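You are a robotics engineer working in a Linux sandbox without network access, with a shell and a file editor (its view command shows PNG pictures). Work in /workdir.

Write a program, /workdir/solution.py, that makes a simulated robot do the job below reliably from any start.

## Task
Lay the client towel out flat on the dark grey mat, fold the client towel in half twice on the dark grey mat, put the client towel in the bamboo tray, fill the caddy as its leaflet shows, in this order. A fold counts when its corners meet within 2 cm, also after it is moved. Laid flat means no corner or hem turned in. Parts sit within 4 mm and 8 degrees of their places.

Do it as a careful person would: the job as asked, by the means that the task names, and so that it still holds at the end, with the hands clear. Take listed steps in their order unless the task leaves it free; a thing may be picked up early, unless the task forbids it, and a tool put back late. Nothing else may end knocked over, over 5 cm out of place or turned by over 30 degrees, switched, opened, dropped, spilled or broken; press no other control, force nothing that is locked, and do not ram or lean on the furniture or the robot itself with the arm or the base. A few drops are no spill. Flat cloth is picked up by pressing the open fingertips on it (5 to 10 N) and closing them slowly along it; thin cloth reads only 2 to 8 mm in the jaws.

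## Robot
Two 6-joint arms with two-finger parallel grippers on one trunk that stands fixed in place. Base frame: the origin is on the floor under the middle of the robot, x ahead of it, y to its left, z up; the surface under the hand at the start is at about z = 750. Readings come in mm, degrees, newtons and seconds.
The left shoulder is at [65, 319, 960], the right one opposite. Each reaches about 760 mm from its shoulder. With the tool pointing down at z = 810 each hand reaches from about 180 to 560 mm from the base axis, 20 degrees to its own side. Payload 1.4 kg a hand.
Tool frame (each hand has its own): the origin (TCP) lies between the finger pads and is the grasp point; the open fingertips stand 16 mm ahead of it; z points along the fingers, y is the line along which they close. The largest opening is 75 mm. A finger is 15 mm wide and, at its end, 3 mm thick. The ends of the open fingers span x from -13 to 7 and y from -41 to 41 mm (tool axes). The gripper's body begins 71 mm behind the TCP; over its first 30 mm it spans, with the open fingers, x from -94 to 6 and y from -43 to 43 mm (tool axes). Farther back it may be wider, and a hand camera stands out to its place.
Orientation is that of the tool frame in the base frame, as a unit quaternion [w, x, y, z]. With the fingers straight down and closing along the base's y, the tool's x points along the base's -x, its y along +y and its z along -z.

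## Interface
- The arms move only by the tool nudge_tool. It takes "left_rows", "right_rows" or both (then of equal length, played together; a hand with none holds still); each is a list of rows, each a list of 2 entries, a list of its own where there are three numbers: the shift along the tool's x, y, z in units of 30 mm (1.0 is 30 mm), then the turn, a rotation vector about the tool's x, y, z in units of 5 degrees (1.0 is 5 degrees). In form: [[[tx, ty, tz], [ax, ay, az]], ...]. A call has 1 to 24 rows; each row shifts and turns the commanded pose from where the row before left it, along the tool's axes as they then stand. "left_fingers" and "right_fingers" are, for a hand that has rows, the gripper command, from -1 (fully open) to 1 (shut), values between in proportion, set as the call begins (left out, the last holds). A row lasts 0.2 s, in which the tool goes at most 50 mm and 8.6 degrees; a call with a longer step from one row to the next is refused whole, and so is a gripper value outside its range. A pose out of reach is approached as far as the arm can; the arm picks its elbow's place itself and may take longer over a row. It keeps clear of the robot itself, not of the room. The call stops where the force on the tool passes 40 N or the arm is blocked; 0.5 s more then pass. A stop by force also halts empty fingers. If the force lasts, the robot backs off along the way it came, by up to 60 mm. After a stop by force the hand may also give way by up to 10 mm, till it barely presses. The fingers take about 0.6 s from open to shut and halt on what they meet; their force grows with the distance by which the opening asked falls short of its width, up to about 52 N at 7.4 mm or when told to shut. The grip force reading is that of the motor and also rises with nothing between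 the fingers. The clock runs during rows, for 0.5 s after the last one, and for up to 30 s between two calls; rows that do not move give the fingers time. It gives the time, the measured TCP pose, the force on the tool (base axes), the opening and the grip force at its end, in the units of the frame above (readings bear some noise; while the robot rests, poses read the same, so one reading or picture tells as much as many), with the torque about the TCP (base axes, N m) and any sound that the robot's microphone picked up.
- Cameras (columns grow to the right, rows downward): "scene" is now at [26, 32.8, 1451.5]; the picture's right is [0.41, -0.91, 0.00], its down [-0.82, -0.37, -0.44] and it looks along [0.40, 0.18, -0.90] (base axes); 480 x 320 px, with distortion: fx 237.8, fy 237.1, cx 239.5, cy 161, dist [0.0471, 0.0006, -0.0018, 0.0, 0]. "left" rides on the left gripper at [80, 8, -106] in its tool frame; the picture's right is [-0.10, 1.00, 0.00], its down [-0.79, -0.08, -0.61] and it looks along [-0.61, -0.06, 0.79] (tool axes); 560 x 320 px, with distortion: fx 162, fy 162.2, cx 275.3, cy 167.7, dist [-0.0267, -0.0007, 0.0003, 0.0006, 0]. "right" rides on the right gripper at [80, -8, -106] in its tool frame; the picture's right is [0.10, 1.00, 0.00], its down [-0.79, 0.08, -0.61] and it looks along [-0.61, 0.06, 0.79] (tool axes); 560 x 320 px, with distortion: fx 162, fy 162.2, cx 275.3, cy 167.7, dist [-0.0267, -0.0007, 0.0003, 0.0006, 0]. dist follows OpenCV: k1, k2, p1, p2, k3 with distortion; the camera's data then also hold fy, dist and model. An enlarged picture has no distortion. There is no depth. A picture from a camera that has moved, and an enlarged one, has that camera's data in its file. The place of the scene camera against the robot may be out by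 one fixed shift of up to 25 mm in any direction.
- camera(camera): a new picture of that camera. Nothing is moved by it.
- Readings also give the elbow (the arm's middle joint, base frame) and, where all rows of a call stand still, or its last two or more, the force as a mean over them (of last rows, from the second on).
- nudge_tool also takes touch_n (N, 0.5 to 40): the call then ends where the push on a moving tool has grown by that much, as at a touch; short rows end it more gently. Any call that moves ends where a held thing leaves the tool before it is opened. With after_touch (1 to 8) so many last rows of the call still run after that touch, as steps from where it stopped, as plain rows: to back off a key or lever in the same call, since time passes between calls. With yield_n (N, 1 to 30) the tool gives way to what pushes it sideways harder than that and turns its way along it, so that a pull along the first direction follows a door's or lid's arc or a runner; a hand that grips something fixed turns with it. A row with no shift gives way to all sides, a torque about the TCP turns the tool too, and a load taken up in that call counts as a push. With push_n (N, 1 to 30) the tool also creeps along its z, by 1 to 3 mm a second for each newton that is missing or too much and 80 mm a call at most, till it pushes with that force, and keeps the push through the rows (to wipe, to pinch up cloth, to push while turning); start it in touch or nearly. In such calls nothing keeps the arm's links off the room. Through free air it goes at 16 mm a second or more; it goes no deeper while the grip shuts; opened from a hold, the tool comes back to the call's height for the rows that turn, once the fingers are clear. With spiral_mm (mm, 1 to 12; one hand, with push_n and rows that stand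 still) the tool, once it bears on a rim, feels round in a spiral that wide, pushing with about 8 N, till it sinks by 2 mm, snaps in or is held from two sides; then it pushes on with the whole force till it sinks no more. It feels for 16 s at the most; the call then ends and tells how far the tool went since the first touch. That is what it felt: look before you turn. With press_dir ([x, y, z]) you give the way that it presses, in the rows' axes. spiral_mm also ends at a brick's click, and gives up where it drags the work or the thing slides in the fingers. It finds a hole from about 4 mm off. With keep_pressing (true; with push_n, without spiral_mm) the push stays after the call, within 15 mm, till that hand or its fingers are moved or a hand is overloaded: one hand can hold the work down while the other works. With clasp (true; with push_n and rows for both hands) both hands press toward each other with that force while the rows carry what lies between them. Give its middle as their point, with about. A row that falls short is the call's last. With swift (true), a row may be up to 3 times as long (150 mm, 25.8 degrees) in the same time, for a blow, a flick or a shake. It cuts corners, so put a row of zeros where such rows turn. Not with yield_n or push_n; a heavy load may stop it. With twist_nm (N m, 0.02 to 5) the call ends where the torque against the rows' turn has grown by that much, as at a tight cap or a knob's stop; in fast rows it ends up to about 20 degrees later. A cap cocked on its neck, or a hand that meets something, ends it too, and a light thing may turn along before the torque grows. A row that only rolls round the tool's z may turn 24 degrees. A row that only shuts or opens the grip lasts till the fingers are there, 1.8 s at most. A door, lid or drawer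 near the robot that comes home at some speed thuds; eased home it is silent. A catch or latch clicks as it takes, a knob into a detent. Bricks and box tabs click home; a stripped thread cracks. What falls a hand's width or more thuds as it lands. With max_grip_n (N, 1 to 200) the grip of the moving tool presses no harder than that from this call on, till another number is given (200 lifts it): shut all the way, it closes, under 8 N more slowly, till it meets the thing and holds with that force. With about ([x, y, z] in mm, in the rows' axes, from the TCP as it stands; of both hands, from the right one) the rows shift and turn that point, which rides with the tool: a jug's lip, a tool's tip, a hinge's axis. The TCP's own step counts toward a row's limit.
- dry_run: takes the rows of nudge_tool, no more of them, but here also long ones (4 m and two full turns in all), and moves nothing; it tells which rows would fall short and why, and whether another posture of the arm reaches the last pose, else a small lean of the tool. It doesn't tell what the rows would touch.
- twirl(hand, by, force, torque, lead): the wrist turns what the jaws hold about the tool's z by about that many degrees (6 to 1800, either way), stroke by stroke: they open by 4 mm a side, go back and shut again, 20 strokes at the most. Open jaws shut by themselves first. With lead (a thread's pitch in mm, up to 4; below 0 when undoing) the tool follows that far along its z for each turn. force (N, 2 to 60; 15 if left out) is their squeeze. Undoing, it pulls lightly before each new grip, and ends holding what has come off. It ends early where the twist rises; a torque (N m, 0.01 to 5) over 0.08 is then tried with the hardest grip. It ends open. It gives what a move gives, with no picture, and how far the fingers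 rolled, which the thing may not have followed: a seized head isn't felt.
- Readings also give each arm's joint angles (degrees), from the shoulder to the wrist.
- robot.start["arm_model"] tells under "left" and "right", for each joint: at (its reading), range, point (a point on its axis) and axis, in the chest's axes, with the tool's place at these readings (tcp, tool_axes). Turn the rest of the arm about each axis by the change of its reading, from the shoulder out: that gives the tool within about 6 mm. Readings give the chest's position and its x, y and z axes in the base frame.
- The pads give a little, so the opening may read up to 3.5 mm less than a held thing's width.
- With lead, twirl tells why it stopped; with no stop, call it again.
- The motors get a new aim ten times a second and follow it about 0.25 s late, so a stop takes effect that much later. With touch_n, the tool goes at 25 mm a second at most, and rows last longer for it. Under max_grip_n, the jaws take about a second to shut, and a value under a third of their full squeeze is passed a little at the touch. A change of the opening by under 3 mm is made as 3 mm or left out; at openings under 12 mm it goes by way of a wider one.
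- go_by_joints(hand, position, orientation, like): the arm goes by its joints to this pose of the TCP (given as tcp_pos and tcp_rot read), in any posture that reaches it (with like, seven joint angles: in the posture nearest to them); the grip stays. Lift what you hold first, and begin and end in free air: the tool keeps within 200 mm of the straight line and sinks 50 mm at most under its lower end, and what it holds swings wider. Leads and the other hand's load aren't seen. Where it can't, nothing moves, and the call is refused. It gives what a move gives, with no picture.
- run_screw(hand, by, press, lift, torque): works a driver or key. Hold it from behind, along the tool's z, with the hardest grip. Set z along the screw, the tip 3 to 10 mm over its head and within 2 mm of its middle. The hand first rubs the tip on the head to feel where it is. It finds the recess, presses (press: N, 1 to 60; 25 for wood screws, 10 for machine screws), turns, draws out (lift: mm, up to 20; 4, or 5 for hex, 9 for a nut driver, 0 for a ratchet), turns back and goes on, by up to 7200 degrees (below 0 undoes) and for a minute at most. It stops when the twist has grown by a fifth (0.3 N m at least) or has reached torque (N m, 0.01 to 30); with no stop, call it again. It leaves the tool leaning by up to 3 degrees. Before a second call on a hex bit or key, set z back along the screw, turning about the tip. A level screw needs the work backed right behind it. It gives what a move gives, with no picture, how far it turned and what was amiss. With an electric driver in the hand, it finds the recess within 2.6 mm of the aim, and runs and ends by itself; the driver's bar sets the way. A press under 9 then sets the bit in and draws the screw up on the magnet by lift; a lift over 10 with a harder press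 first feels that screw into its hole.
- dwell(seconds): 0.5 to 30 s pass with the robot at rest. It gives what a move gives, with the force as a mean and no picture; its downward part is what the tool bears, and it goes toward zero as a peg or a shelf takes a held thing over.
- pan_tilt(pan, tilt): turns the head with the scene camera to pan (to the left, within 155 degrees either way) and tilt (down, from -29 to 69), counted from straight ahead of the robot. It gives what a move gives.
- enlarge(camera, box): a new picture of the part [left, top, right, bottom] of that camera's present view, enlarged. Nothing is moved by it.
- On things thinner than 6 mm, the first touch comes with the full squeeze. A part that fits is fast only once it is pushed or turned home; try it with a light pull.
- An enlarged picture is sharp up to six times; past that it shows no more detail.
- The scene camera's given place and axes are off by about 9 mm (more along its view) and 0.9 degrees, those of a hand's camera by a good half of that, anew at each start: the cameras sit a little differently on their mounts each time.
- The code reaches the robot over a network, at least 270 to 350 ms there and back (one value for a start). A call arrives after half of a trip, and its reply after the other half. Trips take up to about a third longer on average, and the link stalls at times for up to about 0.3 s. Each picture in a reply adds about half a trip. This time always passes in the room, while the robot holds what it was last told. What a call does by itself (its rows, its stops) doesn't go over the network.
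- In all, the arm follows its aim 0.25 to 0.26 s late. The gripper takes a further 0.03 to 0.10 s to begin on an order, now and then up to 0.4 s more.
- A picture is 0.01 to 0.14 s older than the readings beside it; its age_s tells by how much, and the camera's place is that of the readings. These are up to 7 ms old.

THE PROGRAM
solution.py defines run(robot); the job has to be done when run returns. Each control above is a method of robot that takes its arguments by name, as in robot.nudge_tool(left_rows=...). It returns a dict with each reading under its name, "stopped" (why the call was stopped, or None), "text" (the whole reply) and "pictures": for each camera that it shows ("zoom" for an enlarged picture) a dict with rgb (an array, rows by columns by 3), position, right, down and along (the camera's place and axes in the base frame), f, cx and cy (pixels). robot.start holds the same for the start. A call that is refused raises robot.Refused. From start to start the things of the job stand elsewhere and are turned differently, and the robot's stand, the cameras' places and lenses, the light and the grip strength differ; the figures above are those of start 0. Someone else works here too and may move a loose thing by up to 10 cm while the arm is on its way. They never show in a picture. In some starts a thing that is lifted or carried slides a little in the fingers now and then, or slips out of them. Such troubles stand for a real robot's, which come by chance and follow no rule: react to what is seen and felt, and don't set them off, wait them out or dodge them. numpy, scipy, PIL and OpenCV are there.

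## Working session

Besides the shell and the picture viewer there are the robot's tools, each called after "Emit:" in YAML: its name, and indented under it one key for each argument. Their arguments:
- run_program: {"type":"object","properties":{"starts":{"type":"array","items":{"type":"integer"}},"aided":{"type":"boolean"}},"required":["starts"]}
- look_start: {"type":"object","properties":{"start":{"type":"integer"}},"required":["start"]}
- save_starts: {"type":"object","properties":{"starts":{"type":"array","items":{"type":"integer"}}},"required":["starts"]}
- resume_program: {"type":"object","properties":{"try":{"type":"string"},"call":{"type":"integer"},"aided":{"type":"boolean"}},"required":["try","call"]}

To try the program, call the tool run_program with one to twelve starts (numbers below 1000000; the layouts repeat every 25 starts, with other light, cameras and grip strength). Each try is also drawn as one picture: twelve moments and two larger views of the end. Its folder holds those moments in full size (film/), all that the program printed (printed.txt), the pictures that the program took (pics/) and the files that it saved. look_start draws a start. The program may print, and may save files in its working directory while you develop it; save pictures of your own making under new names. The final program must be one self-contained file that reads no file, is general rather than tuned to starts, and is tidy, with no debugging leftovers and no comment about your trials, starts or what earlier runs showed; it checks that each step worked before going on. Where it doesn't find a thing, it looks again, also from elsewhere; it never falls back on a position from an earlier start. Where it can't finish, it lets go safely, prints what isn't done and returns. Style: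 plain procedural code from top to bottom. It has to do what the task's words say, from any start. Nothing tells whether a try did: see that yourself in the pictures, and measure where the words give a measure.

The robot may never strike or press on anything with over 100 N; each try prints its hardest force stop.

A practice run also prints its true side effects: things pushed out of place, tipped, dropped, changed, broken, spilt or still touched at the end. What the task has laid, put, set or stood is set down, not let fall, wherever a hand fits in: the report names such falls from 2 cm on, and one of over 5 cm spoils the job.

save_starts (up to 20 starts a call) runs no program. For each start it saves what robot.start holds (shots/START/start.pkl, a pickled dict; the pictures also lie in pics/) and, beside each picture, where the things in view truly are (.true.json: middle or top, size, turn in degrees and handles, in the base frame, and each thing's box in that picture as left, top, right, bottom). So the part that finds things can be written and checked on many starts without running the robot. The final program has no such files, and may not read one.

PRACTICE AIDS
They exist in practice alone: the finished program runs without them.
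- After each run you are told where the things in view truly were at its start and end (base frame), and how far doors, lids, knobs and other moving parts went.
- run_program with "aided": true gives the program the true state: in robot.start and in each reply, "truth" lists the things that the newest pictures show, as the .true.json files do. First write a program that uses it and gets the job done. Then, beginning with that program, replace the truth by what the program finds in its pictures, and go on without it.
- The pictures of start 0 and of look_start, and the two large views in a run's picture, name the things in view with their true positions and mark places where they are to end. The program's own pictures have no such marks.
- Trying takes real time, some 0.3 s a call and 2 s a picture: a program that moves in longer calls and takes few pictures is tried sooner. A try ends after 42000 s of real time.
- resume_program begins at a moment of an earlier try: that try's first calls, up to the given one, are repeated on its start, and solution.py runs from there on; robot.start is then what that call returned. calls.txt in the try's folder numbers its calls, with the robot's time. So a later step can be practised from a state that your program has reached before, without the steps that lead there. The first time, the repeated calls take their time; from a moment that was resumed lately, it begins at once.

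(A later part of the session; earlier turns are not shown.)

```bash
cd /workdir && cat src/p6_sight.py
```

```text
# ---------------------------------------------------------------- finding the caddy's parts

PARTS = {  # in the leaflet's order: shape, colour of the lower and of the upper piece, hole
    "base coat": ("bottle", "white", "white", 0),
    "cherry polish": ("bottle", "red", "red", 1),
    "top coat": ("bottle", "black", "black", 2),
    "nail prep": ("bottle", "blue", "blue", 3),
    "brush": ("brush", "copper", "purple", 6),
    "hand cream": ("tube", "white", "towel", 5),
    "oil": ("bottle", "amber", "amber", 4),
}
PROFILES = {  # heights and radii; the upper piece begins at the fifth
    "bottle": np.array([[0, 0, 2, 36, 42, 43, 77.5, 78, 78], [0, 12.8, 14.5, 14.5, 9, 9.5, 7.9, 7.4, 0]]),
    "tube": np.array([[0, 0, 1.5, 21, 22, 24, 83, 85, 85], [0, 13.2, 14.5, 14.5, 14, 14, 12.6, 11, 0]]),
    "brush": np.array([[0, 0, 2, 25, 46, 63, 67, 76, 76], [0, 12.8, 14.4, 14.5, 10.7, 15.2, 15.2, 9, 0]]),
}


def surface_of(shape):
    """A fine mesh of a part's surface and its normals. A part's origin is the middle of its foot, z is its axis."""
    way = np.r_[0, np.cumsum(length(np.diff(PROFILES[shape]).T))]
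    h, r = (np.interp(np.arange(0, way[-1], 1.1), way, values)[:, None, None] for values in PROFILES[shape])
    ring = at_height(direction(np.arange(0, 360, 6)).T, 0)
    return r * ring + h * UP, unit(np.gradient(h, axis=0) * ring - np.gradient(r, axis=0) * UP)


SURFACES = {shape: surface_of(shape) for shape in PROFILES}


def height_of(name):
    return PROFILES[PARTS[name][0]][0, -1]


def middle_of(name):
    return apply(S["parts"][name], UP * height_of(name) / 2)


def ground_under(xy):
    on_board = np.all(abs(apply(np.linalg.inv(flat_pose(S["board"], 0)), at_height(xy, 0))[:2]) < np.divide(BOARD_SIZE, 2) + 7)
    return BOARD_Z if on_board else TABLE_Z


def resting_pose(name, xy, tilt=0.0, yaw=0.0, ground=None):
    """A part with its middle over xy and its foot on the ground, tilted towards the heading yaw."""
    R = turn([0, 0, yaw]) @ turn([0, tilt, 0])
    z = (ground_under(xy) if ground is None else ground) + 14.5 * np.sin(np.radians(tilt))
    return pose(at_height(xy[:2] - R[:2, 2] * height_of(name) / 2, z), R)


def silhouette(name, eye):
    """Points round a part's outline as seen from an eye, and their normals, all in the part's frame."""
    shape = PARTS[name][0]
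    points, normals = SURFACES[shape]
    sight = unit(points - eye)
    facing = np.sum(normals * sight, -1)
    found = np.zeros(facing.shape, bool)
    for axis, step in ((0, 1), (0, -1), (1, 1), (1, -1)):
        beside = np.roll(facing, step, axis)
        found |= (facing * beside < 0) & (abs(facing) < abs(beside))
    found[[0, -1]] = False
    points, normals, sight = points[found], unit(normals - facing[..., None] * sight)[found], sight[found]
    ray = points[:, None] + np.arange(-40, 41, 4)[:, None] * sight[:, None]
    depth = np.interp(ray[..., 2], *PROFILES[shape][:, 1:-1], left=0, right=0) - length(ray[..., :2])
    free = (np.minimum(depth, np.minimum(ray[..., 2], height_of(name) - ray[..., 2])) < 0.4).all(1)
    return points[free], normals[free]


def part_cues(view, name, slack):
    """Maps of a picture: where the part's two colours show, and where edges run near by, for eight directions."""
    shade = np.log(cv2.GaussianBlur(view["bare"], (0, 0), 0.9) + 0.1)
    dx, dy = (cv2.Sobel(shade, -1, *order) / 8 for order in ((1, 0), (0, 1)))
    xx, xy, yy = ((a * b).sum(-1) for a, b in ((dx, dx), (dx, dy), (dy, dy)))
    kernel = cv2.getStructuringElement(cv2.MORPH_ELLIPSE, (2 * max(1, round(slack)) + 1,) * 2)
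    edges = []
    for c, s in direction(np.arange(8) * 22.5).T:
        across = c * c * xx + 2 * c * s * xy + s * s * yy
        beside = np.minimum(*(np.roll(across, (round(k * s), round(k * c)), (0, 1)) for k in (4, -4)))
        higher = np.maximum(*(np.roll(across, (round(k * s), round(k * c)), (0, 1)) for k in (2, -2))) > across
        edges.append(cv2.dilate((~higher * across / (xx + yy + beside + 0.005 ** 2)).astype(np.float32) ** 3, kernel))
    return [has_colour(view["image"], colour).astype(np.float32) for colour in PARTS[name][1:3]], np.array(edges)


def pixels_per_mm(view, point):
    return view["f"] / max(20, (point - view["pose"][:3, 3]) @ view["pose"][:3, 2])


def match_part(view, cues, name, T, shifts, above=-1):
    """How well a part above some height, at the pose T moved by each of the shifts, explains a picture (0 to 1)."""
    def pick(image, points, *layer):
        pixels = (project(view, apply(T, points)) + 0.5 + moves).astype(int)
        inside = np.clip(pixels, 0, np.array(image.shape[:-3:-1]) - 1)
        return image[(*layer, inside[..., 1], inside[..., 0])] * (inside == pixels).all(-1)

    colours, edges = cues
    middle = apply(T, UP * height_of(name) / 2)
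    moves = (project(view, middle + shifts) - project(view, middle))[:, None]
    points, normals = silhouette(name, apply(np.linalg.inv(T), view["pose"][:3, 3]))
    points, normals = points[points[:, 2] > above][::3], normals[points[:, 2] > above][::3]
    if len(points) < 10:
        return np.zeros(len(shifts))
    angles = heading((project(view, apply(T, points + normals)) - project(view, apply(T, points))).T)
    outline = pick(edges, points, np.round(angles / 22.5).astype(int) % 8).mean(1)
    high = points[:, 2] > PROFILES[PARTS[name][0]][0, 4]
    lower, upper = (pick(colour, (points - 4 * normals)[piece]).sum(1) / max(piece.sum(), 1)
                    for colour, piece in zip(colours, (~high, high)))
    outside = pick(colours[1], points + 5 * normals).mean(1) * (name != "base coat")
    sideways = length(np.cross(T[:3, 2], unit(middle - view["pose"][:3, 3])))
    return outline * np.minimum(upper + 0.2, 1) * np.minimum(lower + 0.6, 1) * (1 - 0.6 * outside) * min(sideways + 0.45, 1)


def fit_part(view, name, T):
    """Refine the pose of a part that rests on the ground. Gives the score and the pose."""
    middle = apply(T, UP * height_of(name) / 2)
    tilt, yaw, scale = np.degrees(np.arccos(min(1, T[2, 2]))), heading(T[:3, 2]), pixels_per_mm(view, middle)
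    ground = ground_under(middle)
    sight = middle - view["pose"][:3, 3]
    middle = middle + sight / sight[2] * (resting_pose(name, middle, tilt, yaw, ground)[2, 3] - T[2, 3])

    def setting(change):
        return view["pose"], {name: resting_pose(name, middle[:2] + change[:2], tilt + change[2], yaw + change[3], ground)}

    doubts = [5, 5, 1e-3, 1e-3] if tilt < 10 else [5, 5, 1 if tilt > 85 else 12, 8]
    change = fit_edges([view], setting, np.diag(doubts) ** 2, [max(3, round(mm * scale)) for mm in (3.5, 2.5, 1.5, 1)])[0]
    T = setting(change)[1][name]
    return match_part(view, part_cues(view, name, 0.6 * scale), name, T, np.zeros((1, 3)))[0] * likelihood(tilt), T


def likelihood(tilt):
    return 1.0 if tilt < 10 else 0.88 if tilt > 85 else 0.78


def search_part(view, name, places):
    """Try a part standing, leaning and lying at each of the places, which are 3 mm apart. Gives scores and poses."""
    scale = pixels_per_mm(view, at_height(places.mean(0), 775))
    cues = part_cues(view, name, 1.8 * scale)
    near = sample(cv2.GaussianBlur(cues[0][1], (0, 0), 14 * scale), project(view, at_height(places, 780)))
    places, found = places[near > 0.03], [(0.0, None)]
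    blocks = places // (0.08 * view["f"] / scale + 10)
    for block in np.unique(blocks, axis=0):
        group = places[np.all(blocks == block, 1)]
        shifts = at_height(group - group.mean(0), 0)
        for tilt, yaws in ((0, [0]), (55, range(0, 360, 15)), (90, range(0, 360, 10))):
            tries = []
            for yaw in yaws:
                T = resting_pose(name, group.mean(0), tilt, yaw, TABLE_Z + 4)
                scores = match_part(view, cues, name, T, shifts) * likelihood(tilt)
                tries.append((scores.max(), shifted(T, shifts[np.argmax(scores)])))
            found.append(best_of(tries))
    found.sort(key=lambda match: -match[0])
    return [fit_part(view, name, T) for score, T in found[:5] if score > max(0.2, 0.75 * found[0][0])]


def best_of(matches):
    return max(matches, key=lambda match: match[0], default=(0.0, None))


def grid(low, high, spacing):
    return np.stack(np.meshgrid(*(np.arange(a, b, spacing, float) for a, b in zip(low, high))), -1).reshape(-1, 2)


def part_points(name, T, margin=0.0):
    points, normals = (values[::6, ::5].reshape(-1, 3) for values in SURFACES[PARTS[name][0]])
    return apply(T, points + margin * normals)


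def hole_pose(name):
    return pose(apply(flat_pose(S["caddy"], HOLE_Z), at_height(HOLES[PARTS[name][3]], 0)))


def sits_in_hole(view, name):
    T = hole_pose(name)
    cues = part_cues(view, name, 0.8 * pixels_per_mm(view, T[:3, 3]))
    score = match_part(view, cues, name, T, at_height(grid((-3, -3), (4, 4), 1), 0), above=height_of(name) - 28).max()
    note("   in hole", name, score)  # dev
    return score > 0.55


def find_parts():
    """Find the caddy and all its parts with the scene camera; doubtful matches get a closer look."""
    park()
    view, y = look("scene"), S["mat"][1]
    find_again(view, "caddy")
    S["board"] = search_flat(view, "board", range(-60, 61, 2), 3, 6)[0]
    close = zoom(view, [box_around("caddy", 10) + z * UP for z in (0, 70)])
    S["parts"] = {name: hole_pose(name) for name in PARTS if sits_in_hole(close, name)}
    S["placed"] = set(S["parts"])
    if len(S["placed"]) == len(PARTS):
        return
    areas = [grid((x, y + left), (x + 225, y + left + 250), 3) for x in (170, 385) for left in (-130, 110, 350)]
    tiles = [zoom(view, [at_height(places, z) for z in (TABLE_Z - 30, TABLE_Z + 110)]) for places in areas]
    for name in [name for name in reversed(PARTS) if name not in S["placed"]]:
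        matches = [(score, T) for tile, places in zip(tiles, areas) for score, T in search_part(tile, name, places)
                   if clearance(part_points(name, T), obstacles(["towel", "board"])) > -5]
        matches.sort(key=lambda match: -match[0])
        matches = [match for match in matches[:6] if match[0] > (0.7 if name == "base coat" else 0.85) * matches[0][0]]
        note("   rough", name, [(round(s, 2), T[:2, 3].round()) for s, T in matches])  # dev
        if any(length(T[:3, 3] - matches[0][1][:3, 3]) > 5 for _, T in matches):
            matches = [fit_part(zoom(view, part_points(name, T)), name, T) for _, T in matches]
            note("   close", [round(s, 2) for s, T in matches])  # dev
        score, T = best_of(matches)
        if score > 0.33:
            S["parts"][name] = T
            tp("found", name, T, score)  # dev


def sight_part(name, T):
    """Look for a part near the pose T with the left hand's camera."""
    view = look("left")
    locate_hand([view])
    view = zoom(view, part_points(name, T, 22))
    middle = apply(T, UP * height_of(name) / 2)[:2]
    score, T = best_of([fit_part(view, name, T)] + search_part(view, name, grid(middle - 24, middle + 25, 3)))
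    tp("sighted", name, T, score); save_part("sight", view, name, T)  # dev
    return T if score > 0.36 else None
```

```bash
cd /workdir && cat src/p7_parts.py src/p9_main.py dev/hooks.py dev/c2.py dev/build.sh dev/lg.sh
```

```text
# ---------------------------------------------------------------- handling the caddy's parts

GRIP_HEIGHTS = {"bottle": (58, 29), "tube": (64, 46), "brush": (62, 26)}  # near the top, and near the middle
UPRIGHT_SLANTS = [20, 25, 15, 30, 10, 35, 40, 0, 45, 50]
RAISING_SLANTS = [-45, 55, -50, 50, -40, 60]
LYING_SLANTS = [90, -90, 100, -100, 80, -80, 110, -110, 70, -70, 120, -120, 60, -60, 130, -130]
PAD = 7.0  # how far ahead of the TCP a part's axis is held


def grip_width(name, height):
    """The opening with which the fingers come down round a part."""
    heights, radii = PROFILES[PARTS[name][0]]
    return 2 * np.interp(np.arange(height - 12, height + 20), heights, radii).max() + 16


def grip_pose(T, height, slant, spin):
    """The tool on a part at the pose T: slant is the angle from the part's axis, spin the side from which it comes."""
    return T @ leaning_pose(UP * height, spin, slant * direction(spin), PAD)


def best_grip(name, T, height, slant):
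    """The cost and the spin of the best grip of one kind on a part at the pose T; the cost is infinite if there is none."""
    points, solids = gripper_points(grip_width(name, height)), obstacles([name])
    middle = apply(T, UP * height)
    error = expected_error("left", leaning_pose(middle, outward("left", middle), 30 * direction(outward("left", middle))))[0]
    options = [(np.inf, 0)]
    for spin in range(0, 360, 10):
        G = grip_pose(T, height, slant, spin)
        hand = apply(G, points)
        if hand[:, 2].min() < ground_under(middle) or hand[points[:, 2] < -60, 2].min() < BOARD_Z + 6:
            continue
        room = min(solve_arm("left", offset(shifted(G, lift * UP), -error))[1] for lift in (-5, 45))
        if room > 5 and length(hand[:, :2] - [60, 300]).min() > 90:
            gap = clearance(hand, solids)
            if gap > 1.5:
                twist = abs(wrap(yaw_and_lean("left", G)[0] - outward("left", middle)))
                options.append((60 / min(room, 25) + 60 / min(gap, 15) + twist / 60 + 30 * abs(G[2, 1]), spin))
    return min(options)


def plan_transfer(name, goals, height, slants):
    """A grip that serves both where a part is and at the first possible goal, with the tool's pose at either end."""
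    picks = {slant: best_grip(name, S["parts"][name], height, slant) for slant in slants}
    picks = {slant: pick for slant, pick in picks.items() if pick[0] < np.inf}
    for goal in goals if picks else []:
        places = {slant: best_grip(name, goal, height, slant) for slant in picks}
        slant = min(picks, key=lambda slant: picks[slant][0] + places[slant][0] + 0.3 * slants.index(slant))
        if places[slant][0] < np.inf:
            return {"height": height, "slant": slant, "goal": goal, "take": grip_pose(S["parts"][name], height, slant, picks[slant][1]),
                    "put": grip_pose(goal, height, slant, places[slant][1])}
    return None


def free_spots(name, least_y):
    """Level places left of a line where there is room for a part, the roomiest and handiest first."""
    spots = grid((215, least_y), (500, S["mat"][1] + 520), 15)
    gaps = clearance(at_height(spots, TABLE_Z + 15)[:, None], obstacles([name, "board"]))
    from_edge = (abs(apply(np.linalg.inv(flat_pose(S["board"], 0)), at_height(spots, 0))[:, :2]) - np.divide(BOARD_SIZE, 2)).max(1)
    costs = abs(length(spots - [60, 300]) - 350) / 6 + abs(spots[:, 1] - S["mat"][1] - 60) / 20 - np.minimum(gaps, 110)
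    chosen = []
    for k in np.argsort(costs):
        if len(chosen) < 6 and gaps[k] > 30 and abs(from_edge[k]) > 25 and all(length(spots[k] - spot) > 40 for spot in chosen):
            chosen.append(spots[k])
    return chosen


def lying_goals(name, spots):
    """Poses in which a part can be laid down so that it can then be stood up."""
    for spot in spots:
        for yaw in outward("left", spot) + np.array([-105, 105, -90, 90, -135, 135, 180, -60, 60]):
            T = resting_pose(name, spot, 90, yaw)
            if clearance(part_points(name, T), obstacles([name])) > 10 and any(
                    best_grip(name, T, GRIP_HEIGHTS[PARTS[name][0]][1], slant)[0] < 30 for slant in RAISING_SLANTS):
                yield T


def plan_step(name, goals):
    """The next transfer that brings a part nearer to standing at one of the goals: stand it up, or turn it so that it can be."""
    top, middle = GRIP_HEIGHTS[PARTS[name][0]]
    spots = free_spots(name, S["mat"][1] - 100)
    standing = [resting_pose(name, spot) for spot in spots]
    if S["parts"][name][2, 2] > 0.95:
        return plan_transfer(name, goals, top, UPRIGHT_SLANTS) or plan_transfer(name, standing, top, UPRIGHT_SLANTS)
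    return (plan_transfer(name, [goal for goal in goals if goal[2, 3] < HOLE_Z] + standing, middle, RAISING_SLANTS)
            or plan_transfer(name, lying_goals(name, spots), middle, LYING_SLANTS))


def measure_held(name, view, held):
    """Where a part really sits in the fingers, from a picture of the left hand's camera."""
    tool = hand_pose("left")
    view = zoom(view, part_points(name, tool @ held, 10))
    view["image"] = view["bare"]
    scale = pixels_per_mm(view, apply(tool @ held, UP * 20))

    def setting(change):
        pads = pose(UP * PAD)
        return view["pose"], {name: tool @ offset(pads, change) @ np.linalg.inv(pads) @ held}

    cues, shifts = part_cues(view, name, 1.5 * scale), np.insert(grid((-6, -6), (7, 7), 2), 1, 0, 1)
    tries = []
    for swing in range(-30, 31, 3):
        scores = match_part(view, cues, name, setting(np.array([0, 0, 0, 0, swing, 0]))[1][name], shifts @ tool[:3, :3].T)
        scores *= 1 - abs(swing) / 200 - length(shifts) / 40
        tries.append((scores.max(), np.r_[shifts[np.argmax(scores)], 0, swing, 0]))
    reaches = [max(3, round(mm * scale)) for mm in (3, 2, 1.2, 0.8)]
    change = fit_edges([view], setting, np.diag([1.0, 1.5, 1.0, 2, 3, 1]) ** 2, reaches, best_of(tries)[1])[0]
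    T = setting(change)[1][name]
    score = match_part(view, part_cues(view, name, 0.6 * scale), name, T, np.zeros((1, 3)))[0]
    note("   held", best_of(tries)[1], change, "w", opening("left")); tp("   held", name, T, score); save_part("held", view, name, T)  # dev
    return np.linalg.inv(tool) @ T if score > 0.25 else held


def sight_caddy(view):
    """Correct the caddy's place by a picture of the left hand. Gives what takes the world's places to the hand's."""
    view = zoom(view, box_around("caddy", 8))
    covariance = np.diag([0, 0, 0, 0, 0, 0, 3.0, 3, 2]) ** 2
    covariance[:6, :6] = expected_error("left", view["reading"])[1]
    tool = hand_pose("left")

    def setting(change):
        return offset(tool, change) @ S["mount"]["left"], {"caddy": S["caddy"] + change[6:]}

    change, _, counts = fit_edges([view], setting, covariance, (14, 9, 6, 4, 3))
    note("   caddy", change, counts)  # dev
    if counts["caddy"] < 45:
        return None
    S["caddy"] = S["caddy"] + change[6:]
    save("caddy", dict(view, pose=setting(change)[0]), apply(frame_of("caddy", S["caddy"]), RIMS["caddy"][0][::3]))  # dev
    return tool @ np.linalg.inv(offset(tool, change))


def aligned(G, held, goal):
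    """The tool pose nearest to G that puts a held part on its goal."""
    axis = (G @ held)[:3, 2]
    R = turn(unit(np.cross(axis, goal[:3, 2])) * np.degrees(np.arccos(min(1, axis @ goal[:3, 2])))) @ G[:3, :3]
    return pose(goal[:3, 3] - R @ held[:3, 3], R)


def take_part(name, plan):
    """Close the fingers on a part and lift it. Gives its pose in the tool's frame."""
    G, height = plan["take"], plan["height"]
    move({"left": [raised("left", G, 865), shifted(G, 40 * UP)]}, width=grip_width(name, height))
    come_down("left", shifted(G, 28 * UP), UP * PAD, 2.5)
    if move({"left": G}, step=5, soft=True, touch_n=12) and length(difference(G, hand_pose("left"))[:3]) > 6:
        raise Failed("the fingers met something on their way to the " + name)
    shift(["left"], 0, hold=6, width=0, max_grip_n=20)
    note("grip", name, yaw_and_lean("left", G), difference(G, hand_pose("left")), "w", opening("left"))  # dev
    if not -8 < opening("left") - (grip_width(name, height) - 16) < 4:
        raise Failed("the fingers did not get hold of the " + name)
    held = np.linalg.inv(hand_pose("left")) @ S["parts"].pop(name)
    held[1, 3] -= apply(held, UP * height)[1]
    shift(["left"], 45 * UP, step=10)
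    return held


def lower_part(P, held):
    """Lower a held part until it stands. Gives how much higher than at the tool pose P it has come to rest."""
    for _ in range(2):
        move({"left": shifted(P, -2.5 * UP)}, step=2.5, touch_n=7)
        excess = (hand_pose("left") @ held)[2, 3] - (P @ held)[2, 3]
        note("   lowered", (hand_pose("left") @ held)[:3, 3] - (P @ held)[:3, 3], S["reply"]["left_ft_force"])  # dev
        if excess < 3 or excess > 13:
            break
    return excess


def release_part(name, T):
    shift(["left"], 0, hold=2, width=opening("left") + 16)
    shift(["left"], 45 * UP, step=10)
    S["parts"][name] = T


def set_down(name, goal, G, held):
    travel("left", drawn_back(G, 915), z=CARRY_Z)
    view = look("left")
    locate_hand([view])
    held = measure_held(name, view, held)
    P = aligned(G, held, goal)
    move({"left": [raised("left", P, 915), shifted(P, 25 * UP)]})
    come_down("left", shifted(P, 7 * UP), held[:3, 3], 4)
    lower_part(P, held)
    release_part(name, goal)


def set_in_hole(name, G, held):
    """Put a held part into its hole. Where that fails, the hand is raised again with the part in it."""
    for nudge in (0, 0, -2, 2):
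        travel("left", drawn_back(G, 915), z=915)
        view = look("left")
        locate_hand([view])
        held, fix = measure_held(name, view, held), sight_caddy(view)
        if fix is None:
            return False
        P = aligned(G, held, fix @ hole_pose(name))
        move({"left": [raised("left", P, 915), shifted(P, 45 * UP)]}, step=20)
        come_down("left", shifted(P, 30 * UP), held[:3, 3], 3)
        nearer = sight_caddy(look("left"))
        P = aligned(G, held, (fix if nearer is None else nearer) @ hole_pose(name))
        P = shifted(P, nudge * unit(at_height(P[:3, 0], 0)))
        come_down("left", shifted(P, 21.5 * UP), held[:3, 3], 1)
        if lower_part(P, held) < 6:
            release_part(name, hole_pose(name))
            return True
    return False


def advance_part(name, goals):
    """Look at a part from near by and make one transfer with it. Returns whether it has reached one of the goals."""
    plan, middle = plan_step(name, goals), middle_of(name)
    out = outward("left", middle)
    travel("left", drawn_back(plan["take"] if plan else leaning_pose(middle, out, 25 * direction(out)), 895), width=75)
    T = sight_part(name, S["parts"][name])
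    if T is None:
        raise Failed("the %s is not where it was" % name)
    S["parts"][name], earlier = T, plan
    plan = plan_step(name, goals)
    if plan is None:
        raise Failed("there is no room to grip the " + name)
    note("plan", name, plan["height"], plan["slant"], yaw_and_lean("left", plan["take"]), plan["goal"][:3, 3], plan["goal"][:3, 2], yaw_and_lean("left", plan["put"]))  # dev
    if earlier is None or length(difference(earlier["take"], plan["take"])) > 25:
        travel("left", drawn_back(plan["take"], 895))
        locate_hand([look("left")])
    held = take_part(name, plan)
    if plan["goal"][2, 3] != HOLE_Z:
        set_down(name, plan["goal"], plan["put"], held)
        return any(plan["goal"] is goal for goal in goals)
    move({"left": raised("left", S["goal"]["left"], CARRY_Z)})
    if set_in_hole(name, plan["put"], held):
        return True
    goal = resting_pose(name, free_spots(name, S["mat"][1] - 100)[0])
    spin = best_grip(name, goal, plan["height"], plan["slant"])[1]
    set_down(name, goal, grip_pose(goal, plan["height"], plan["slant"], spin), held)
    raise Failed("the %s did not go into its hole" % name)


def back_off():
    """After a mishap: open the hands where they are and raise them."""
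    for hand in SIDE:
        if S["goal"][hand][2, 3] < TRAVEL_Z or opening(hand) < 35:
            shift([hand], 0, hold=2, width=min(75, opening(hand) + 16))
            move({hand: raised(hand, S["goal"][hand], TRAVEL_Z)}, step=15)


def fill_caddy():
    for _ in range(12):
        find_parts()
        if len(S["placed"]) == len(PARTS):
            return
        try:
            for name in PARTS:
                if name in S["parts"] and name not in S["placed"]:
                    if not any(advance_part(name, [hole_pose(name)]) for _ in range(5)):
                        raise Failed("the %s could not be brought to the caddy" % name)
                    result(name)  # dev
        except Failed as trouble:
            print("Looking again, because", trouble)
            note("TROUBLE", trouble)  # dev
            back_off()
    raise Failed("not in the caddy: " + ", ".join(name for name in PARTS if name not in S["placed"]))


def clear_mat():
    """Stand the parts that are on the mat, where the towel would sweep over them, out of its way."""
    for _ in range(5):
        find_parts()
        S["heap"] = towel_outline(look("scene"), TABLE_Z + 20)
        names = [name for name in S["parts"] if middle_of(name)[1] < S["mat"][1] + (235 if S["parts"][name][2, 2] > 0.95 else 265)]
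        if not names:
            break
        try:
            for name in names:
                for _ in range(4):
                    if advance_part(name, [resting_pose(name, spot) for spot in free_spots(name, S["mat"][1] + 310)]):
                        break
        except Failed as trouble:
            print("Looking again, because", trouble)
            note("TROUBLE", trouble)  # dev
            back_off()
    S["heap"] = None

# ---------------------------------------------------------------- the job

def begin(robot):
    S.clear()
    S.update(robot=robot, reply=robot.start, white={}, scene_fix=np.eye(4), error_fit={}, parts={}, heap=None)
    for key in ("sightings", "given_mount", "mount", "aim", "goal", "trim", "adrift"):
        S[key] = {}
    for hand in SIDE:
        S["aim"][hand] = S["goal"][hand] = read_pose(hand)
        S["mount"][hand] = S["given_mount"][hand] = np.linalg.inv(read_pose(hand)) @ given_pose(robot.start["pictures"][hand])
        S["sightings"][hand], S["trim"][hand], S["adrift"][hand] = [], np.zeros(6), True


def get_bearings():
    survey_table()
    y = S["mat"][1]
    calibrate_hand("left", [(300, y + 50, 920, 0, 0), (380, y + 300, 930, 35, 0), (480, y, 900, 0, 15),
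                            (380, y + 80, 900, -70, 0), (380, y - 80, 900, 60, 0)])
    park()
    calibrate_hand("right", [(300, -20, 920, 20, 0), (280, 110, 900, 20, 10), (330, 130, 900, 90, 25)])
    park()

# ================================================================ dev hooks
import pickle, time, os, traceback
np.set_printoptions(precision=1, suppress=True, linewidth=200, legacy='1.25')
DEV = dict(calls=0, truth={}, t0=time.time())
def note(*a):
    a = [round(float(x), 2) if isinstance(x, (float, np.floating)) else x for x in a]
    with open('log.txt', 'a') as f: print('%d|%.0fs' % (DEV['calls'], S['reply']['time']), *a, file=f)
def record(control, arguments, reply):
    DEV['calls'] += 1
    for t in reply.get('truth') or []: DEV['truth'][t['name']] = t
    extra = [l for l in reply['text'].split('\n') if l and not l.startswith(('time', 'left', 'right', 'chest', 'head', 'stopped', 'scene', 'zoom', 'picture'))]
    if control not in ('camera', 'enlarge') and extra: note('TEXT', control, str(extra)[:300])
    if reply.get('stopped') and 'as much as was asked' not in reply['stopped']: note('STOP', reply['stopped'][:200])
def keep(view):
    os.makedirs('v', exist_ok=True)
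    view['id'] = DEV['calls']
    pickle.dump(dict(view={k: v for k, v in view.items() if k not in ('image', 'bare')}, truth=DEV['truth'], S=small_state()), open('v/%d.pkl' % DEV['calls'], 'wb'))
def small_state():
    s = {k: v for k, v in S.items() if k not in ('robot', 'error_fit')}
    s['reply'] = {k: v for k, v in S['reply'].items() if k != 'pictures'}
    return s
def checkpoint(name):
    act('dwell', seconds=0.5)
    pickle.dump((small_state(), S['error_fit'], DEV), open('cp_%s.pkl' % name, 'wb')); note('CHECKPOINT', name, 'wall', int(time.time() - DEV['t0']))
def restore(robot, name):
    import glob
    best = None
    for f in glob.glob('/workdir/runs/*/cp_%s.pkl' % name):
        s, fit, d = pickle.load(open(f, 'rb'))
        e = sum(np.abs(np.subtract(s['reply'][k], robot.start[k])).sum() for k in ('left_tcp_pos', 'right_tcp_pos', 'time'))
        if best is None or e < best[0]: best = e, s, fit, d, f
    S.update(best[1], robot=robot, error_fit=best[2], reply=robot.start); DEV.update(best[3], t0=time.time()); note('restored', best[4], best[0])
def true_frame():
    return flat_pose(S['mat'], 0) @ np.linalg.inv(flat_pose(DEV['truth']['dark grey mat']['top'][:2] + [0], 0))
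def true_corners():
    return apply(true_frame(), DEV['truth']['client towel']['own_corners'])
def tw(tag):
    if 'client towel' in DEV['truth']:
        C = true_corners()
        note('TOWEL', tag, C.round().astype(int).tolist(), 'open', DEV['truth']['client towel']['lies_open'], 'top', DEV['truth']['client towel']['top_z'], 'sides', length((C - np.roll(C, -1, 0))[:, :2]).round())
def save(tag, view, pts=None):
    m = np.ascontiguousarray(view['rgb'][..., ::-1])
    if pts is not None:
        for k, u in enumerate(project(view, at_height(np.reshape(pts, (-1, np.shape(pts)[-1])), 753) if np.shape(pts)[-1] == 2 else np.reshape(pts, (-1, 3)))):
            cv2.circle(m, (int(u[0]), int(u[1])), 2, (0, 0, 255))
    cv2.imwrite('s_%03d_%s.png' % (DEV['calls'], tag), m)
TN = {'base coat': 'base coat bottle', 'cherry polish': 'cherry polish bottle', 'top coat': 'top coat bottle', 'nail prep': 'nail prep bottle', 'brush': 'nail dusting brush', 'hand cream': 'hand cream tube', 'oil': 'small oil bottle'}
def tp(tag, name, T, score=0):
    m = apply(T, UP * height_of(name) / 2); t = DEV['truth'].get(TN[name])
    note(tag, name, score, m, 'tilt %.1f yaw %.0f' % (np.degrees(np.arccos(min(1, T[2, 2]))), heading(T[:3, 2])), *(['| err', m - apply(true_frame(), t['centre']), t['tilt']] if t else []))
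def save_part(tag, view, name, T):
    save(tag, view, apply(T, silhouette(name, apply(np.linalg.inv(T), view["pose"][:3, 3]))[0][::8]))
def result(name):
    t = DEV['truth']
    if t:
        act('camera', camera='left'); c = t['manicure caddy']
        note('RESULT', name, np.array(t[TN[name]]['centre']) - apply(flat_pose(c['centre'][:2] + [S['caddy'][2]], 0), at_height(HOLES[PARTS[name][3]], 0)) - UP * height_of(name) / 2, t[TN[name]]['tilt'], c['centre'])

def run(robot):
    begin(robot)
    try:
        survey_table()
        y = S["mat"][1]
        calibrate_hand("left", [(300, y + 50, 920, 0, 0), (380, y + 300, 930, 35, 0), (480, y, 900, 0, 15),
                                (380, y + 80, 900, -70, 0), (380, y - 80, 900, 60, 0)])
        checkpoint('cal'); clear_mat(); checkpoint('clear')
        S["heap"] = towel_outline(look("scene"), TABLE_Z + 20)
        fill_caddy(); note('DONE')
    except Exception:
        note(traceback.format_exc()[-600:])
#!/bin/bash
# usage: dev/build.sh experiment.py
cd /workdir; cat src/p*.py dev/hooks.py "$@" > solution.py; python3 -m py_compile solution.py
#!/bin/bash
# usage: lg.sh RUN [grep-pattern to keep]
cd /workdir; for d in $(ls -d runs/$(printf %03d $1)_* | sort -V); do echo == $d; grep -v "locate \|mount \|survey \| scene \|s area\|^    \|^$" $d/log.txt | grep -- "${2:-.}" | cut -c1-${3:-220}; done
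```

```bash
cd /workdir && cat src/p5_towel.py dev/x4.py dev/off.py dev/sv.py dev/grid.py dev/m.sh
```

```text
# ---------------------------------------------------------------- the towel

TOWEL_SIZE = np.array([280.0, 400.0])


def towel_outline(view, z):
    """The towel's outline at a height, anticlockwise, with a point every mm."""
    origin = np.array([120, -400])
    ground = at_height(np.stack(np.meshgrid(np.arange(600), np.arange(1050), indexing="ij"), -1) + origin, z)
    mask = has_colour(sample(view["image"], project(view, ground)), "towel").astype(np.uint8)
    mask = biggest_patch(cv2.morphologyEx(mask, cv2.MORPH_OPEN, np.ones((3, 3), np.uint8)))
    if mask.sum() < 5000:
        raise Failed("the towel is not in sight")
    rough = max(cv2.findContours(mask.astype(np.uint8), cv2.RETR_EXTERNAL, cv2.CHAIN_APPROX_NONE)[0], key=len)
    rough = gaussian_filter1d(rough[:, 0, ::-1] + origin + 0.0, 1.5, axis=0, mode="wrap")
    rough = rough if cv2.contourArea(rough.astype(np.float32), True) > 0 else rough[::-1]
    way = np.r_[0, np.cumsum(length(np.diff(rough, axis=0)))]
    return np.stack([np.interp(np.arange(way[-1]), way, values) for values in rough.T], 1)


def find_tips(outline):
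    """The outline's pointed places, each with its angle and the heading from there into the cloth."""
    before, after = (heading((np.roll(outline, shift_by, 0) - outline).T) for shift_by in (35, -35))
    angles = (before - after) % 360
    return [{"at": outline[k], "angle": angles[k], "inward": after[k] + angles[k] / 2}
            for k in np.flatnonzero((angles < 135) & (angles == minimum_filter1d(angles, 61, mode="wrap")))]


def see_towel(tag="", z=TABLE_Z + 4):
    view = look("scene")
    view = zoom(view, at_height(towel_outline(view, z)[::10, None] + 30 * SQUARE, z))
    outline = towel_outline(view, z)
    towel = {"view": view, "outline": outline, "tips": find_tips(outline),
             "share": cv2.contourArea(outline.astype(np.float32)) / TOWEL_SIZE.prod()}
    tw(tag); note("SEEN", towel["share"], [(t["at"].round().astype(int).tolist(), int(t["angle"])) for t in towel["tips"]]); save(tag, view, true_corners() if DEV["truth"] else None)  # dev
    return towel


def hem_share(view, a, b):
    """Along how much of the way from a to b a hem shows, on the table or on top of other cloth."""
    across = direction(heading(b - a) + 90)
    strip = np.linspace(a, b, int(length(b - a) / 2))[:, None] + np.arange(-32, 33)[:, None] * across
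    colours = np.nan_to_num(sample(view["image"], project(view, at_height(strip, TABLE_Z + 6))))
    shade = np.log(colours[..., 1] + 0.05) + has_colour(colours, "towel")
    edge = np.minimum(abs(np.gradient(gaussian_filter1d(shade, 1.5, axis=0), axis=1)) / 0.025, 1)
    total = np.where(abs(np.arange(-32, 33)) < 10, 0.0, -99)
    for row in edge:
        total = row + np.maximum(total, maximum_filter1d(total, 3) - 0.2)
    return total[23:42].max() / len(edge)


def free_hems(towel):
    """Pairs of tips (right, left) with a hem lying free between them, the longest and surest first."""
    found = []
    for a, b in combinations(sorted(towel["tips"], key=lambda tip: length(tip["at"] - [60, -300])), 2):
        share = length(a["at"] - b["at"]) / TOWEL_SIZE[1]
        if 0.45 < share < 1.05:
            oddness = sorted(max(tip["angle"] - 103, 80 - tip["angle"], 0) for tip in (a, b))
            found.append((2 * hem_share(towel["view"], a["at"], b["at"]) + min(share, 0.95) - oddness[0] / 60 - oddness[1] / 300, a, b))
    return sorted(found, key=lambda hem: -hem[0])


def cloth_pose(hand, tip, yaw, width, turns=(0, 180), freedom=60):
    """A free pose in reach with the fingertips at tip, as upright and as near to one of the wished yaws as can be."""
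    points, boxes = gripper_points(width), obstacles()
    options = [(abs(extra) + 1.5 * abs(pitch) + 0.1 * abs(wrap(yaw + flip - outward(hand, tip))), yaw + flip + extra, pitch)
               for flip in turns for extra in range(-freedom, freedom + 1, 10) for pitch in range(-20, 46, 5)]
    for _, angle, pitch in sorted(options):
        T = leaning_pose(tip, angle, pitch * direction(angle), 16)
        if in_reach(hand, shifted(T, -10 * UP)) and in_reach(hand, shifted(T, 60 * UP)) and clearance(apply(T, points), boxes) > 5:
            return T
    raise Failed("the %s hand has no room at the towel" % hand)


def pinch(hand, T, width):
    """Press the open fingertips on the cloth and close them along it."""
    travel(hand, shifted(T, 90 * UP), width=75)
    shift([hand], 0, hold=1)
    locate_hand([look(hand)])
    move({hand: shifted(T, 22 * UP)}, width=width, hold=1)
    settle([hand], 2)
    move({hand: shifted(T, -12 * UP)}, step=4, touch_n=6)
    shift([hand], 0, hold=3, push_n=7, keep_pressing=True)
    shift([hand], 0, hold=7, width=0, push_n=7)
    note("pinch", hand, T[:3, 3], yaw_and_lean(hand, T), "shut", difference(T, hand_pose(hand))[:3], "w", opening(hand))  # dev
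    return opening(hand) > 1


def aloft(hand, xy, height, yaw, lean=(0, 0)):
    """A pose in reach with the fingertips at a height over the table."""
    return eased(hand, leaning_pose(at_height(xy, TABLE_Z + height), yaw, lean, 16))


def let_go(hands, width=30):
    shift(hands, 0, hold=2, width=width)
    shift(hands, 50 * UP, step=15)


def slide_tray(place):
    """Take the tray by its right rim and slide it to a place."""
    def grip(at, z):
        return leaning_pose(apply(flat_pose(at, z), [0, 3 - TRAY_SIZE[1] / 2, 0]), at[2], ahead=16)

    travel("right", shifted(grip(S["tray"], TABLE_Z), 110 * UP), width=75)
    shift(["right"], 0, hold=1)
    locate_hand([look("right")])
    move({"right": grip(S["tray"], TABLE_Z + 30)}, width=32, hold=1)
    settle(["right"], 2)
    move({"right": grip(S["tray"], TABLE_Z - 6)}, step=4, touch_n=6)
    z = apply(hand_pose("right"), [0, 0, 16])[2] + 3
    move({"right": grip(S["tray"], z)}, width=0, hold=4)
    note("tray", z, opening("right"))  # dev
    move({"right": grip(place, z)}, step=10, hold=1)
    settle(["right"], 3)
    let_go(["right"])
    S["tray"] = np.array(place)

def clear_tray():
    S['tray_home'] = S['tray'].copy()
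    over = box_around('tray', 0)[:, 1].max() - (S['mat'][1] - 235 - 15)
    if over > 0:
        slide_tray(S['tray'] - [0, over, 0]); park()
        v = look('scene'); want = S['tray']; S['tray'], sc = search_flat(v, 'tray', range(-90, 90, 3), 3, 6)
        z = zoom(v, box_around('tray', 25)); t0 = S['tray']
        S['tray'] = t0 + fit_edges([z], lambda c: (z['pose'], {'tray': t0 + c}), np.diag([10, 10, 3]) ** 2, (12, 9, 6, 4, 3))[0]
        note('tray', want, S['tray']); map_regions(v)


def take_tip(hand, tip, turns=(0, 180)):
    T = cloth_pose(hand, at_height(tip['at'] + 20 * direction(tip['inward']), TABLE_Z), tip['inward'], 70, turns, 90)
    if not pinch(hand, T, 70): raise Failed('missed')
    return T

def by_diagonal(towel):
    y0 = S['mat'][1] - 235; o = towel['outline']; mid = o.mean(0)
    T = take_tip('left', max(towel['tips'], key=lambda t: length(t['at'] - mid) + 0.5 * (t['at'] @ [1, .3]) - t['angle']))
    yaw = yaw_and_lean('left', T)[0]
    C = np.array([340, y0 + 70]); w = direction(60)
    move({'left': [eased('left', shifted(T, 60 * UP)), aloft('left', mid + [60, 0], 300, yaw), aloft('left', mid + [60, 0], 510, 0)]}, step=25)
    move({'left': aloft('left', C - 70 * w, 510, 30)}, step=15, hold=5)
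    move({'left': [aloft('left', C - 70 * w, 460, 30), aloft('left', C + 150 * w, 300, 60), aloft('left', C + 320 * w, 220, 60)]}, step=20, hold=2)
    towel = see_towel('tail')
    T = take_tip('right', min(towel['tips'], key=lambda t: t['at'] @ w))
    yr = y0 - 15; span = 455; p = T[:2, 3]
    move({'right': shifted(T, 60 * UP)}, step=20)
    move({'right': [aloft('right', p, 200, 60), aloft('right', [420, yr + 40], 300, 80), aloft('right', [600, yr], 300, 90)],
          'left': [aloft('left', C + 330 * w, 280, 60), aloft('left', [480, yr + span - 20], 300, 80), aloft('left', [540, yr + span], 300, 90)]}, step=18, hold=5)
    look('scene'); tw('diag')
    move({h: [aloft(h, [x + 60 * (h == 'right'), y + span * (h == 'left')], z, 90) for x, y, z in ((540, yr, 230), (420, yr, 140), (300, yr, 50), (250, yr - 15 * SIDE[h] + 10, 10))] for h in SIDE}, step=18)
    let_go(list(SIDE))

def by_hem(a, b):
    y0 = S['mat'][1] - 235
    grips = {h: take_tip(h, t) for h, t in (('right', a), ('left', b))}
    L = length(a['at'] - b['at']); long = L > 320
    tips = {h: apply(hand_pose(h), [0, 0, 16])[:2] for h in SIDE}
    now = length(tips['left'] - tips['right']); span = 376 if L > 365 else now + 5
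    d = 280 if long else 400; xe = 235 if long else 220; x0 = min(xe + d + 80, 650)
    was = heading(tips['left'] - tips['right']); m0 = (tips['left'] + tips['right']) / 2; m1 = np.array([x0, y0 + 22 + span / 2])
    note('hem', L, now, span, was)
    move({h: eased(h, shifted(grips[h], 60 * UP)) for h in SIDE}, step=20)
    path = {h: [] for h in SIDE}
    for s, z, sp in ((0, 200, now), (0, d + 40, span), (.33, d + 50, span), (.67, d + 50, span), (1, d + 30, span)):
        for h in SIDE:
            ang = was + s * wrap(90 - was); yaw = yaw_and_lean(h, grips[h])[0]
            path[h].append(aloft(h, m0 + s * (m1 - m0) + SIDE[h] * sp / 2 * direction(ang), z, yaw + s * (90 - yaw)))
    move(path, step=20, hold=5)
    v = look('scene'); tw('sheet'); save('sheet', zoom(v, [[x0, y0 - 30, 800 + d], [x0, y0 + span + 60, 800 + d], [x0, y0 + 200, 750]])); note('F', S['reply']['left_ft_force'], S['reply']['right_ft_force'])
    move({h: [aloft(h, [x, m1[1] + SIDE[h] * span / 2], z, 90, (0, 20 * (h == 'left'))) for x, z in ((x0 - 20, d - 55), (xe + d - 40, d - 70), (xe + 70, 40), (xe + 20, 15), (xe, 8))] for h in SIDE}, step=20)
    let_go(list(SIDE), 45)

def unfold():
    last = None
    for k in range(5):
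        park(); towel = see_towel('state'); checkpoint('u%d' % k)
        if towel['share'] > .96 or k == 4: return
        hems = free_hems(towel); note('hems', [(round(s, 2), a['at'].round(), b['at'].round()) for s, a, b in hems[:3]])
        if towel['share'] > .35 and hems and hems[0][0] > 2.0: by_hem(*hems[0][1:])
        else: by_diagonal(towel)

def run(robot):
    begin(robot)
    try:
        get_bearings(); clear_tray(); unfold()
    except Exception:
        note(traceback.format_exc()[-400:])
import pickle,glob,sys,os,time
for f in sorted(glob.glob('/workdir/src/p*.py')): exec(compile(open(f).read(),f,'exec'))
np.set_printoptions(precision=1, suppress=True, linewidth=200)
VERB=[True]
def note(*a):
    if VERB[0]: print(*a)
def init_off(start):
    S.clear(); S.update(reply=start,sightings={h:[] for h in SIDE},error_fit={},white={},scene_fix=np.eye(4))
    S['given_mount']={h:np.linalg.inv(read_pose(h))@given_pose(start['pictures'][h]) for h in SIDE}; S['mount']=dict(S['given_mount'])
def show(view,names=('mat','caddy','tray'),pts=None,txt=''):
    m=np.ascontiguousarray(view['rgb'][...,::-1])
    for n in names:
        P,N,z=RIMS[n]
        for u in project(view,apply(flat_pose(S[n],z),P)):
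            if abs(u).max()<2000 and 0<=u[0]<m.shape[1]-1 and 0<=u[1]<m.shape[0]-1: m[int(u[1]+.5),int(u[0]+.5)]=(0,0,255)
        for u in find_edges(view,view['pose'],n,S[n],8)[1]: m[int(u[1]+.5),int(u[0]+.5)]=(0,255,0)
    if pts is not None:
        for u in pts: cv2.circle(m,(int(u[0]),int(u[1])),3,(255,0,255))
    cv2.putText(m,txt,(3,12),0,.45,(0,0,255))
    return m
def sheet(ims,cols=3,out='/workdir/my/a.png'):
    h=max(i.shape[0] for i in ims); w=max(i.shape[1] for i in ims)
    M=np.zeros(((len(ims)+cols-1)//cols*h,cols*w,3),np.uint8)
    for k,i in enumerate(ims):
        r,c=divmod(k,cols); M[r*h:r*h+i.shape[0],c*w:c*w+i.shape[1]]=i if i.ndim==3 else i[...,None]
    cv2.imwrite(out,M)
def classes(view):
    m=np.zeros(view['rgb'].shape,np.uint8)
    for n,c in dict(mat=(120,60,60),table=(200,200,200),caddy=(255,0,255),tray=(0,160,255),towel=(160,200,0)).items(): m[has_colour(view['image'],n)]=c
    return m
if os.path.exists('/workdir/my/a.png'): os.remove('/workdir/my/a.png')
DEV=dict(truth={},calls=0)
np.set_printoptions(legacy='1.25')
def record(*a): pass
def keep(*a): pass
def save(*a): pass
def tw(*a): pass
def rdir(r):
    a,b=r.split('_'); return '/workdir/runs/%03d_start%s'%(int(a),b)
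def load(r,i,state=True):
    d=pickle.load(open(rdir(r)+'/v/%d.pkl'%int(i),'rb'))
    if state:
        S.clear(); S.update(d['S'],error_fit={})
        for h in SIDE:
            if S['sightings'][h]:
                seen=S['sightings'][h]
                K=np.block([[wa@error_covariance(a,b)@wb.T for b,wb,_ in seen] for a,wa,_ in seen])
                S['error_fit'][h]=np.linalg.inv(K+np.eye(len(K))),np.concatenate([v for _,_,v in seen])
    S['reply']=d['S']['reply']; DEV['truth']=d['truth']
    return prepare(d['view']['camera'],d['view'])
def ids(r): return sorted(int(os.path.basename(f)[:-4]) for f in glob.glob(rdir(r)+'/v/*.pkl'))
def bgr(v): return np.ascontiguousarray(v['rgb'][...,::-1])
def true_frame(): return flat_pose(S['mat'], 0) @ np.linalg.inv(flat_pose(DEV['truth']['dark grey mat']['top'][:2] + [0], 0))
def true_corners(): return apply(true_frame(), DEV['truth']['client towel']['own_corners'])
TN={'base coat':'base coat bottle','cherry polish':'cherry polish bottle','top coat':'top coat bottle','nail prep':'nail prep bottle','brush':'nail dusting brush','hand cream':'hand cream tube','oil':'small oil bottle'}
def true_mid(n): return apply(true_frame(),DEV['truth'][TN.get(n,n)]['centre'])
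def draw(m,v,n,T,c=(0,255,0),k=1):
    for u in project(v,apply(T,silhouette(n,apply(np.linalg.inv(T),v['pose'][:3,3]))[0][::2]))*k+(k-1)/2:
        if 0<=u[0]<m.shape[1]-1 and 0<=u[1]<m.shape[0]-1: m[int(u[1]+.5),int(u[0]+.5)]=c
def tp(*a): pass
exec(open('/workdir/dev/off.py').read())
IM=[]
for a in sys.argv[2:]:
    if '_' in a: r=a; continue
    m=bgr(pickle.load(open(rdir(r)+'/v/%s.pkl'%a,'rb'))['view']); cv2.putText(m,r+' '+a,(3,12),0,.45,(0,0,255)); IM.append(m)
sheet(IM,int(sys.argv[1]))
import sys,glob,cv2,numpy as np,os
run=int(sys.argv[1]); sc=float(sys.argv[2]); tags=sys.argv[3].split(','); skip=int(sys.argv[4]) if len(sys.argv)>4 else 0
if os.path.exists('my/a.png'): os.remove('my/a.png')
R=[]
for d in sorted(glob.glob('runs/%03d_*'%run),key=lambda d:int(d.split('start')[1])):
    if len(sys.argv)>5 and d.split('start')[1] not in sys.argv[5].split(','): continue
    F=sorted((f for f in glob.glob(d+'/s_*.png') if os.path.basename(f).split('_',2)[2][:-4] in tags),key=lambda f:int(os.path.basename(f).split('_')[1]))[skip:]; row=[]
    for f in F:
        m=cv2.resize(cv2.imread(f),(int(480*sc),int(320*sc)),interpolation=cv2.INTER_AREA); cv2.putText(m,d.split('start')[1]+' '+os.path.basename(f)[2:-4],(2,11),0,.4,(0,0,255)); row.append(m)
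    if row: R.append(row)
n=max(map(len,R)); Z=R[0][0]*0; R=[np.hstack(r+[Z]*(n-len(r))) for r in R]
k=max(1,1900//R[0].shape[1]); k=min(k,len(R)); R+=[R[0]*0]*(-len(R)%k)
cv2.imwrite('my/a.png',np.vstack([np.hstack(R[i:i+k]) for i in range(0,len(R),k)]))
#!/bin/bash
# usage: m.sh cols scale files...
cd /workdir; c=$1; s=$2; shift; shift; python3 dev/mont.py my/a.png $c "$@" && python3 -c "
import cv2; m=cv2.imread('my/a.png'); cv2.imwrite('my/a.png',cv2.resize(m,None,fx=$s,fy=$s,interpolation=cv2.INTER_AREA))"
```

```bash
cd /workdir && for s in 13 17 8; do echo == $s; grep "in hole base\|RESULT\|TROUBLE\|STOP" runs/019_start$s/log.txt | cut -c1-170 | head -40; done
```

```text
== 13
30|47s    in hole base coat 0.17
71|153s    in hole base coat 0.13
95|212s    in hole base coat 0.1
137|314s RESULT base coat [ -0.3  -0.9 764. ] 0 [439.0, 519.0, 770.0]
170|372s RESULT cherry polish [-22.4 -26.4 757. ] 90 [439.0, 519.0, 770.0]
229|457s RESULT top coat [ -1.3  -0.7 764. ] 0 [439.0, 519.0, 770.0]
303|594s RESULT nail prep [ -0.3  -1.1 764. ] 0 [439.0, 519.0, 770.0]
328|635s RESULT brush [ -1.8  -0.5 764. ] 0 [439.0, 519.0, 770.0]
353|676s RESULT hand cream [ -0.7  -1.  763.5] 0 [439.0, 519.0, 770.0]
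429|814s RESULT oil [ 23.3   9.3 758. ] 85 [438.0, 519.0, 770.0]
434|820s    in hole base coat 0.12
449|863s TROUBLE there is no room to grip the base coat
455|872s    in hole base coat 0.1
473|925s TROUBLE there is no room to grip the base coat
480|938s    in hole base coat 0.14
497|991s STOP stopped in row 4 (left hand): the force on the tool passed its limit at 40 N (the readings are from after the stop); the commanded pose is now the measured 
497|991s TROUBLE a move was stopped: stopped in row 4 (left hand): the force on the tool passed its limit at 40 N (the readings are from after the stop); the commanded po
505|1005s    in hole base coat 0.12
520|1048s TROUBLE there is no room to grip the base coat
526|1057s    in hole base coat 0.12
548|1119s TROUBLE there is no room to grip the base coat
555|1133s    in hole base coat 0.13
578|1200s TROUBLE the fingers did not get hold of the base coat
585|1212s    in hole base coat 0.55
600|1255s TROUBLE the base coat is not where it was
606|1263s    in hole base coat 0.54
635|1339s TROUBLE the fingers met something on their way to the base coat
642|1348s    in hole base coat 0.54
657|1390s TROUBLE there is no room to grip the base coat
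663|1398s    in hole base coat 0.52
678|1440s TROUBLE there is no room to grip the base coat
684|1448s    in hole base coat 0.55
699|1488s TROUBLE there is no room to grip the base coat
== 17
30|50s    in hole base coat 0.09
50|104s    in hole base coat 0.09
116|239s RESULT base coat [  2.   0. 764.] 0 [428.0, 552.0, 770.0]
190|386s RESULT cherry polish [ -0.  -1. 764.] 0 [428.0, 552.0, 770.0]
253|513s RESULT top coat [ -0.9   0.1 764. ] 0 [428.0, 552.0, 770.0]
282|562s RESULT nail prep [  0.4   1.1 764. ] 0 [428.0, 552.0, 770.0]
308|605s RESULT brush [ -1.  -1. 764.] 0 [428.0, 552.0, 770.0]
407|782s RESULT hand cream [  1.   -0.1 763.5] 0 [428.0, 552.0, 770.0]
433|827s RESULT oil [ -0.1  -1.  764. ] 0 [428.0, 552.0, 770.0]
438|832s    in hole base coat 0.51
454|875s TROUBLE there is no room to grip the base coat
461|888s    in hole base coat 0.52
477|936s TROUBLE there is no room to grip the base coat
484|949s    in hole base coat 0.52
500|998s TROUBLE there is no room to grip the base coat
507|1011s    in hole base coat 0.52
523|1059s TROUBLE there is no room to grip the base coat
530|1073s    in hole base coat 0.51
546|1122s TROUBLE there is no room to grip the base coat
553|1135s    in hole base coat 0.51
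569|1184s TROUBLE there is no room to grip the base coat
576|1197s    in hole base coat 0.51
592|1245s TROUBLE there is no room to grip the base coat
599|1258s    in hole base coat 0.52
615|1304s TROUBLE there is no room to grip the base coat
622|1317s    in hole base coat 0.52
637|1356s TROUBLE the base coat is not where it was
643|1365s    in hole base coat 0.52
672|1438s TROUBLE the fingers met something on their way to the base coat
679|1447s    in hole base coat 0.52
== 8
30|49s    in hole base coat 0.04
87|174s    in hole base coat 0.04
108|221s    in hole base coat 0.05
188|407s RESULT base coat [ -0.1   1.7 764. ] 0 [498.0, 623.0, 770.0]
215|453s RESULT cherry polish [  0.8   0.1 764. ] 0 [498.0, 623.0, 770.0]
240|497s RESULT top coat [  0.8   0.5 764. ] 0 [498.0, 623.0, 770.0]
273|558s RESULT nail prep [  0.8  -0.3 764. ] 0 [498.0, 623.0, 770.0]
299|603s RESULT brush [  1.5   0.7 764. ] 0 [498.0, 623.0, 770.0]
388|745s TROUBLE the hand cream did not go into its hole
394|752s    in hole base coat 0.49
419|817s TROUBLE the fingers did not get hold of the base coat
426|830s    in hole base coat 0.48
444|878s TROUBLE the base coat is not where it was
450|887s    in hole base coat 0.47
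468|934s TROUBLE the base coat is not where it was
474|942s    in hole base coat 0.49
492|989s TROUBLE the base coat is not where it was
498|997s    in hole base coat 0.49
516|1044s TROUBLE the base coat is not where it was
522|1053s    in hole base coat 0.5
539|1100s TROUBLE there is no room to grip the base coat
545|1108s    in hole base coat 0.49
564|1159s TROUBLE the base coat is not where it was
570|1169s    in hole base coat 0.51
588|1214s TROUBLE the base coat is not where it was
594|1223s    in hole base coat 0.5
612|1268s TROUBLE the base coat is not where it was
618|1276s    in hole base coat 0.49
638|1324s TROUBLE the base coat is not where it was
644|1332s    in hole base coat 0.49
664|1379s TROUBLE the base coat is not where it was
```

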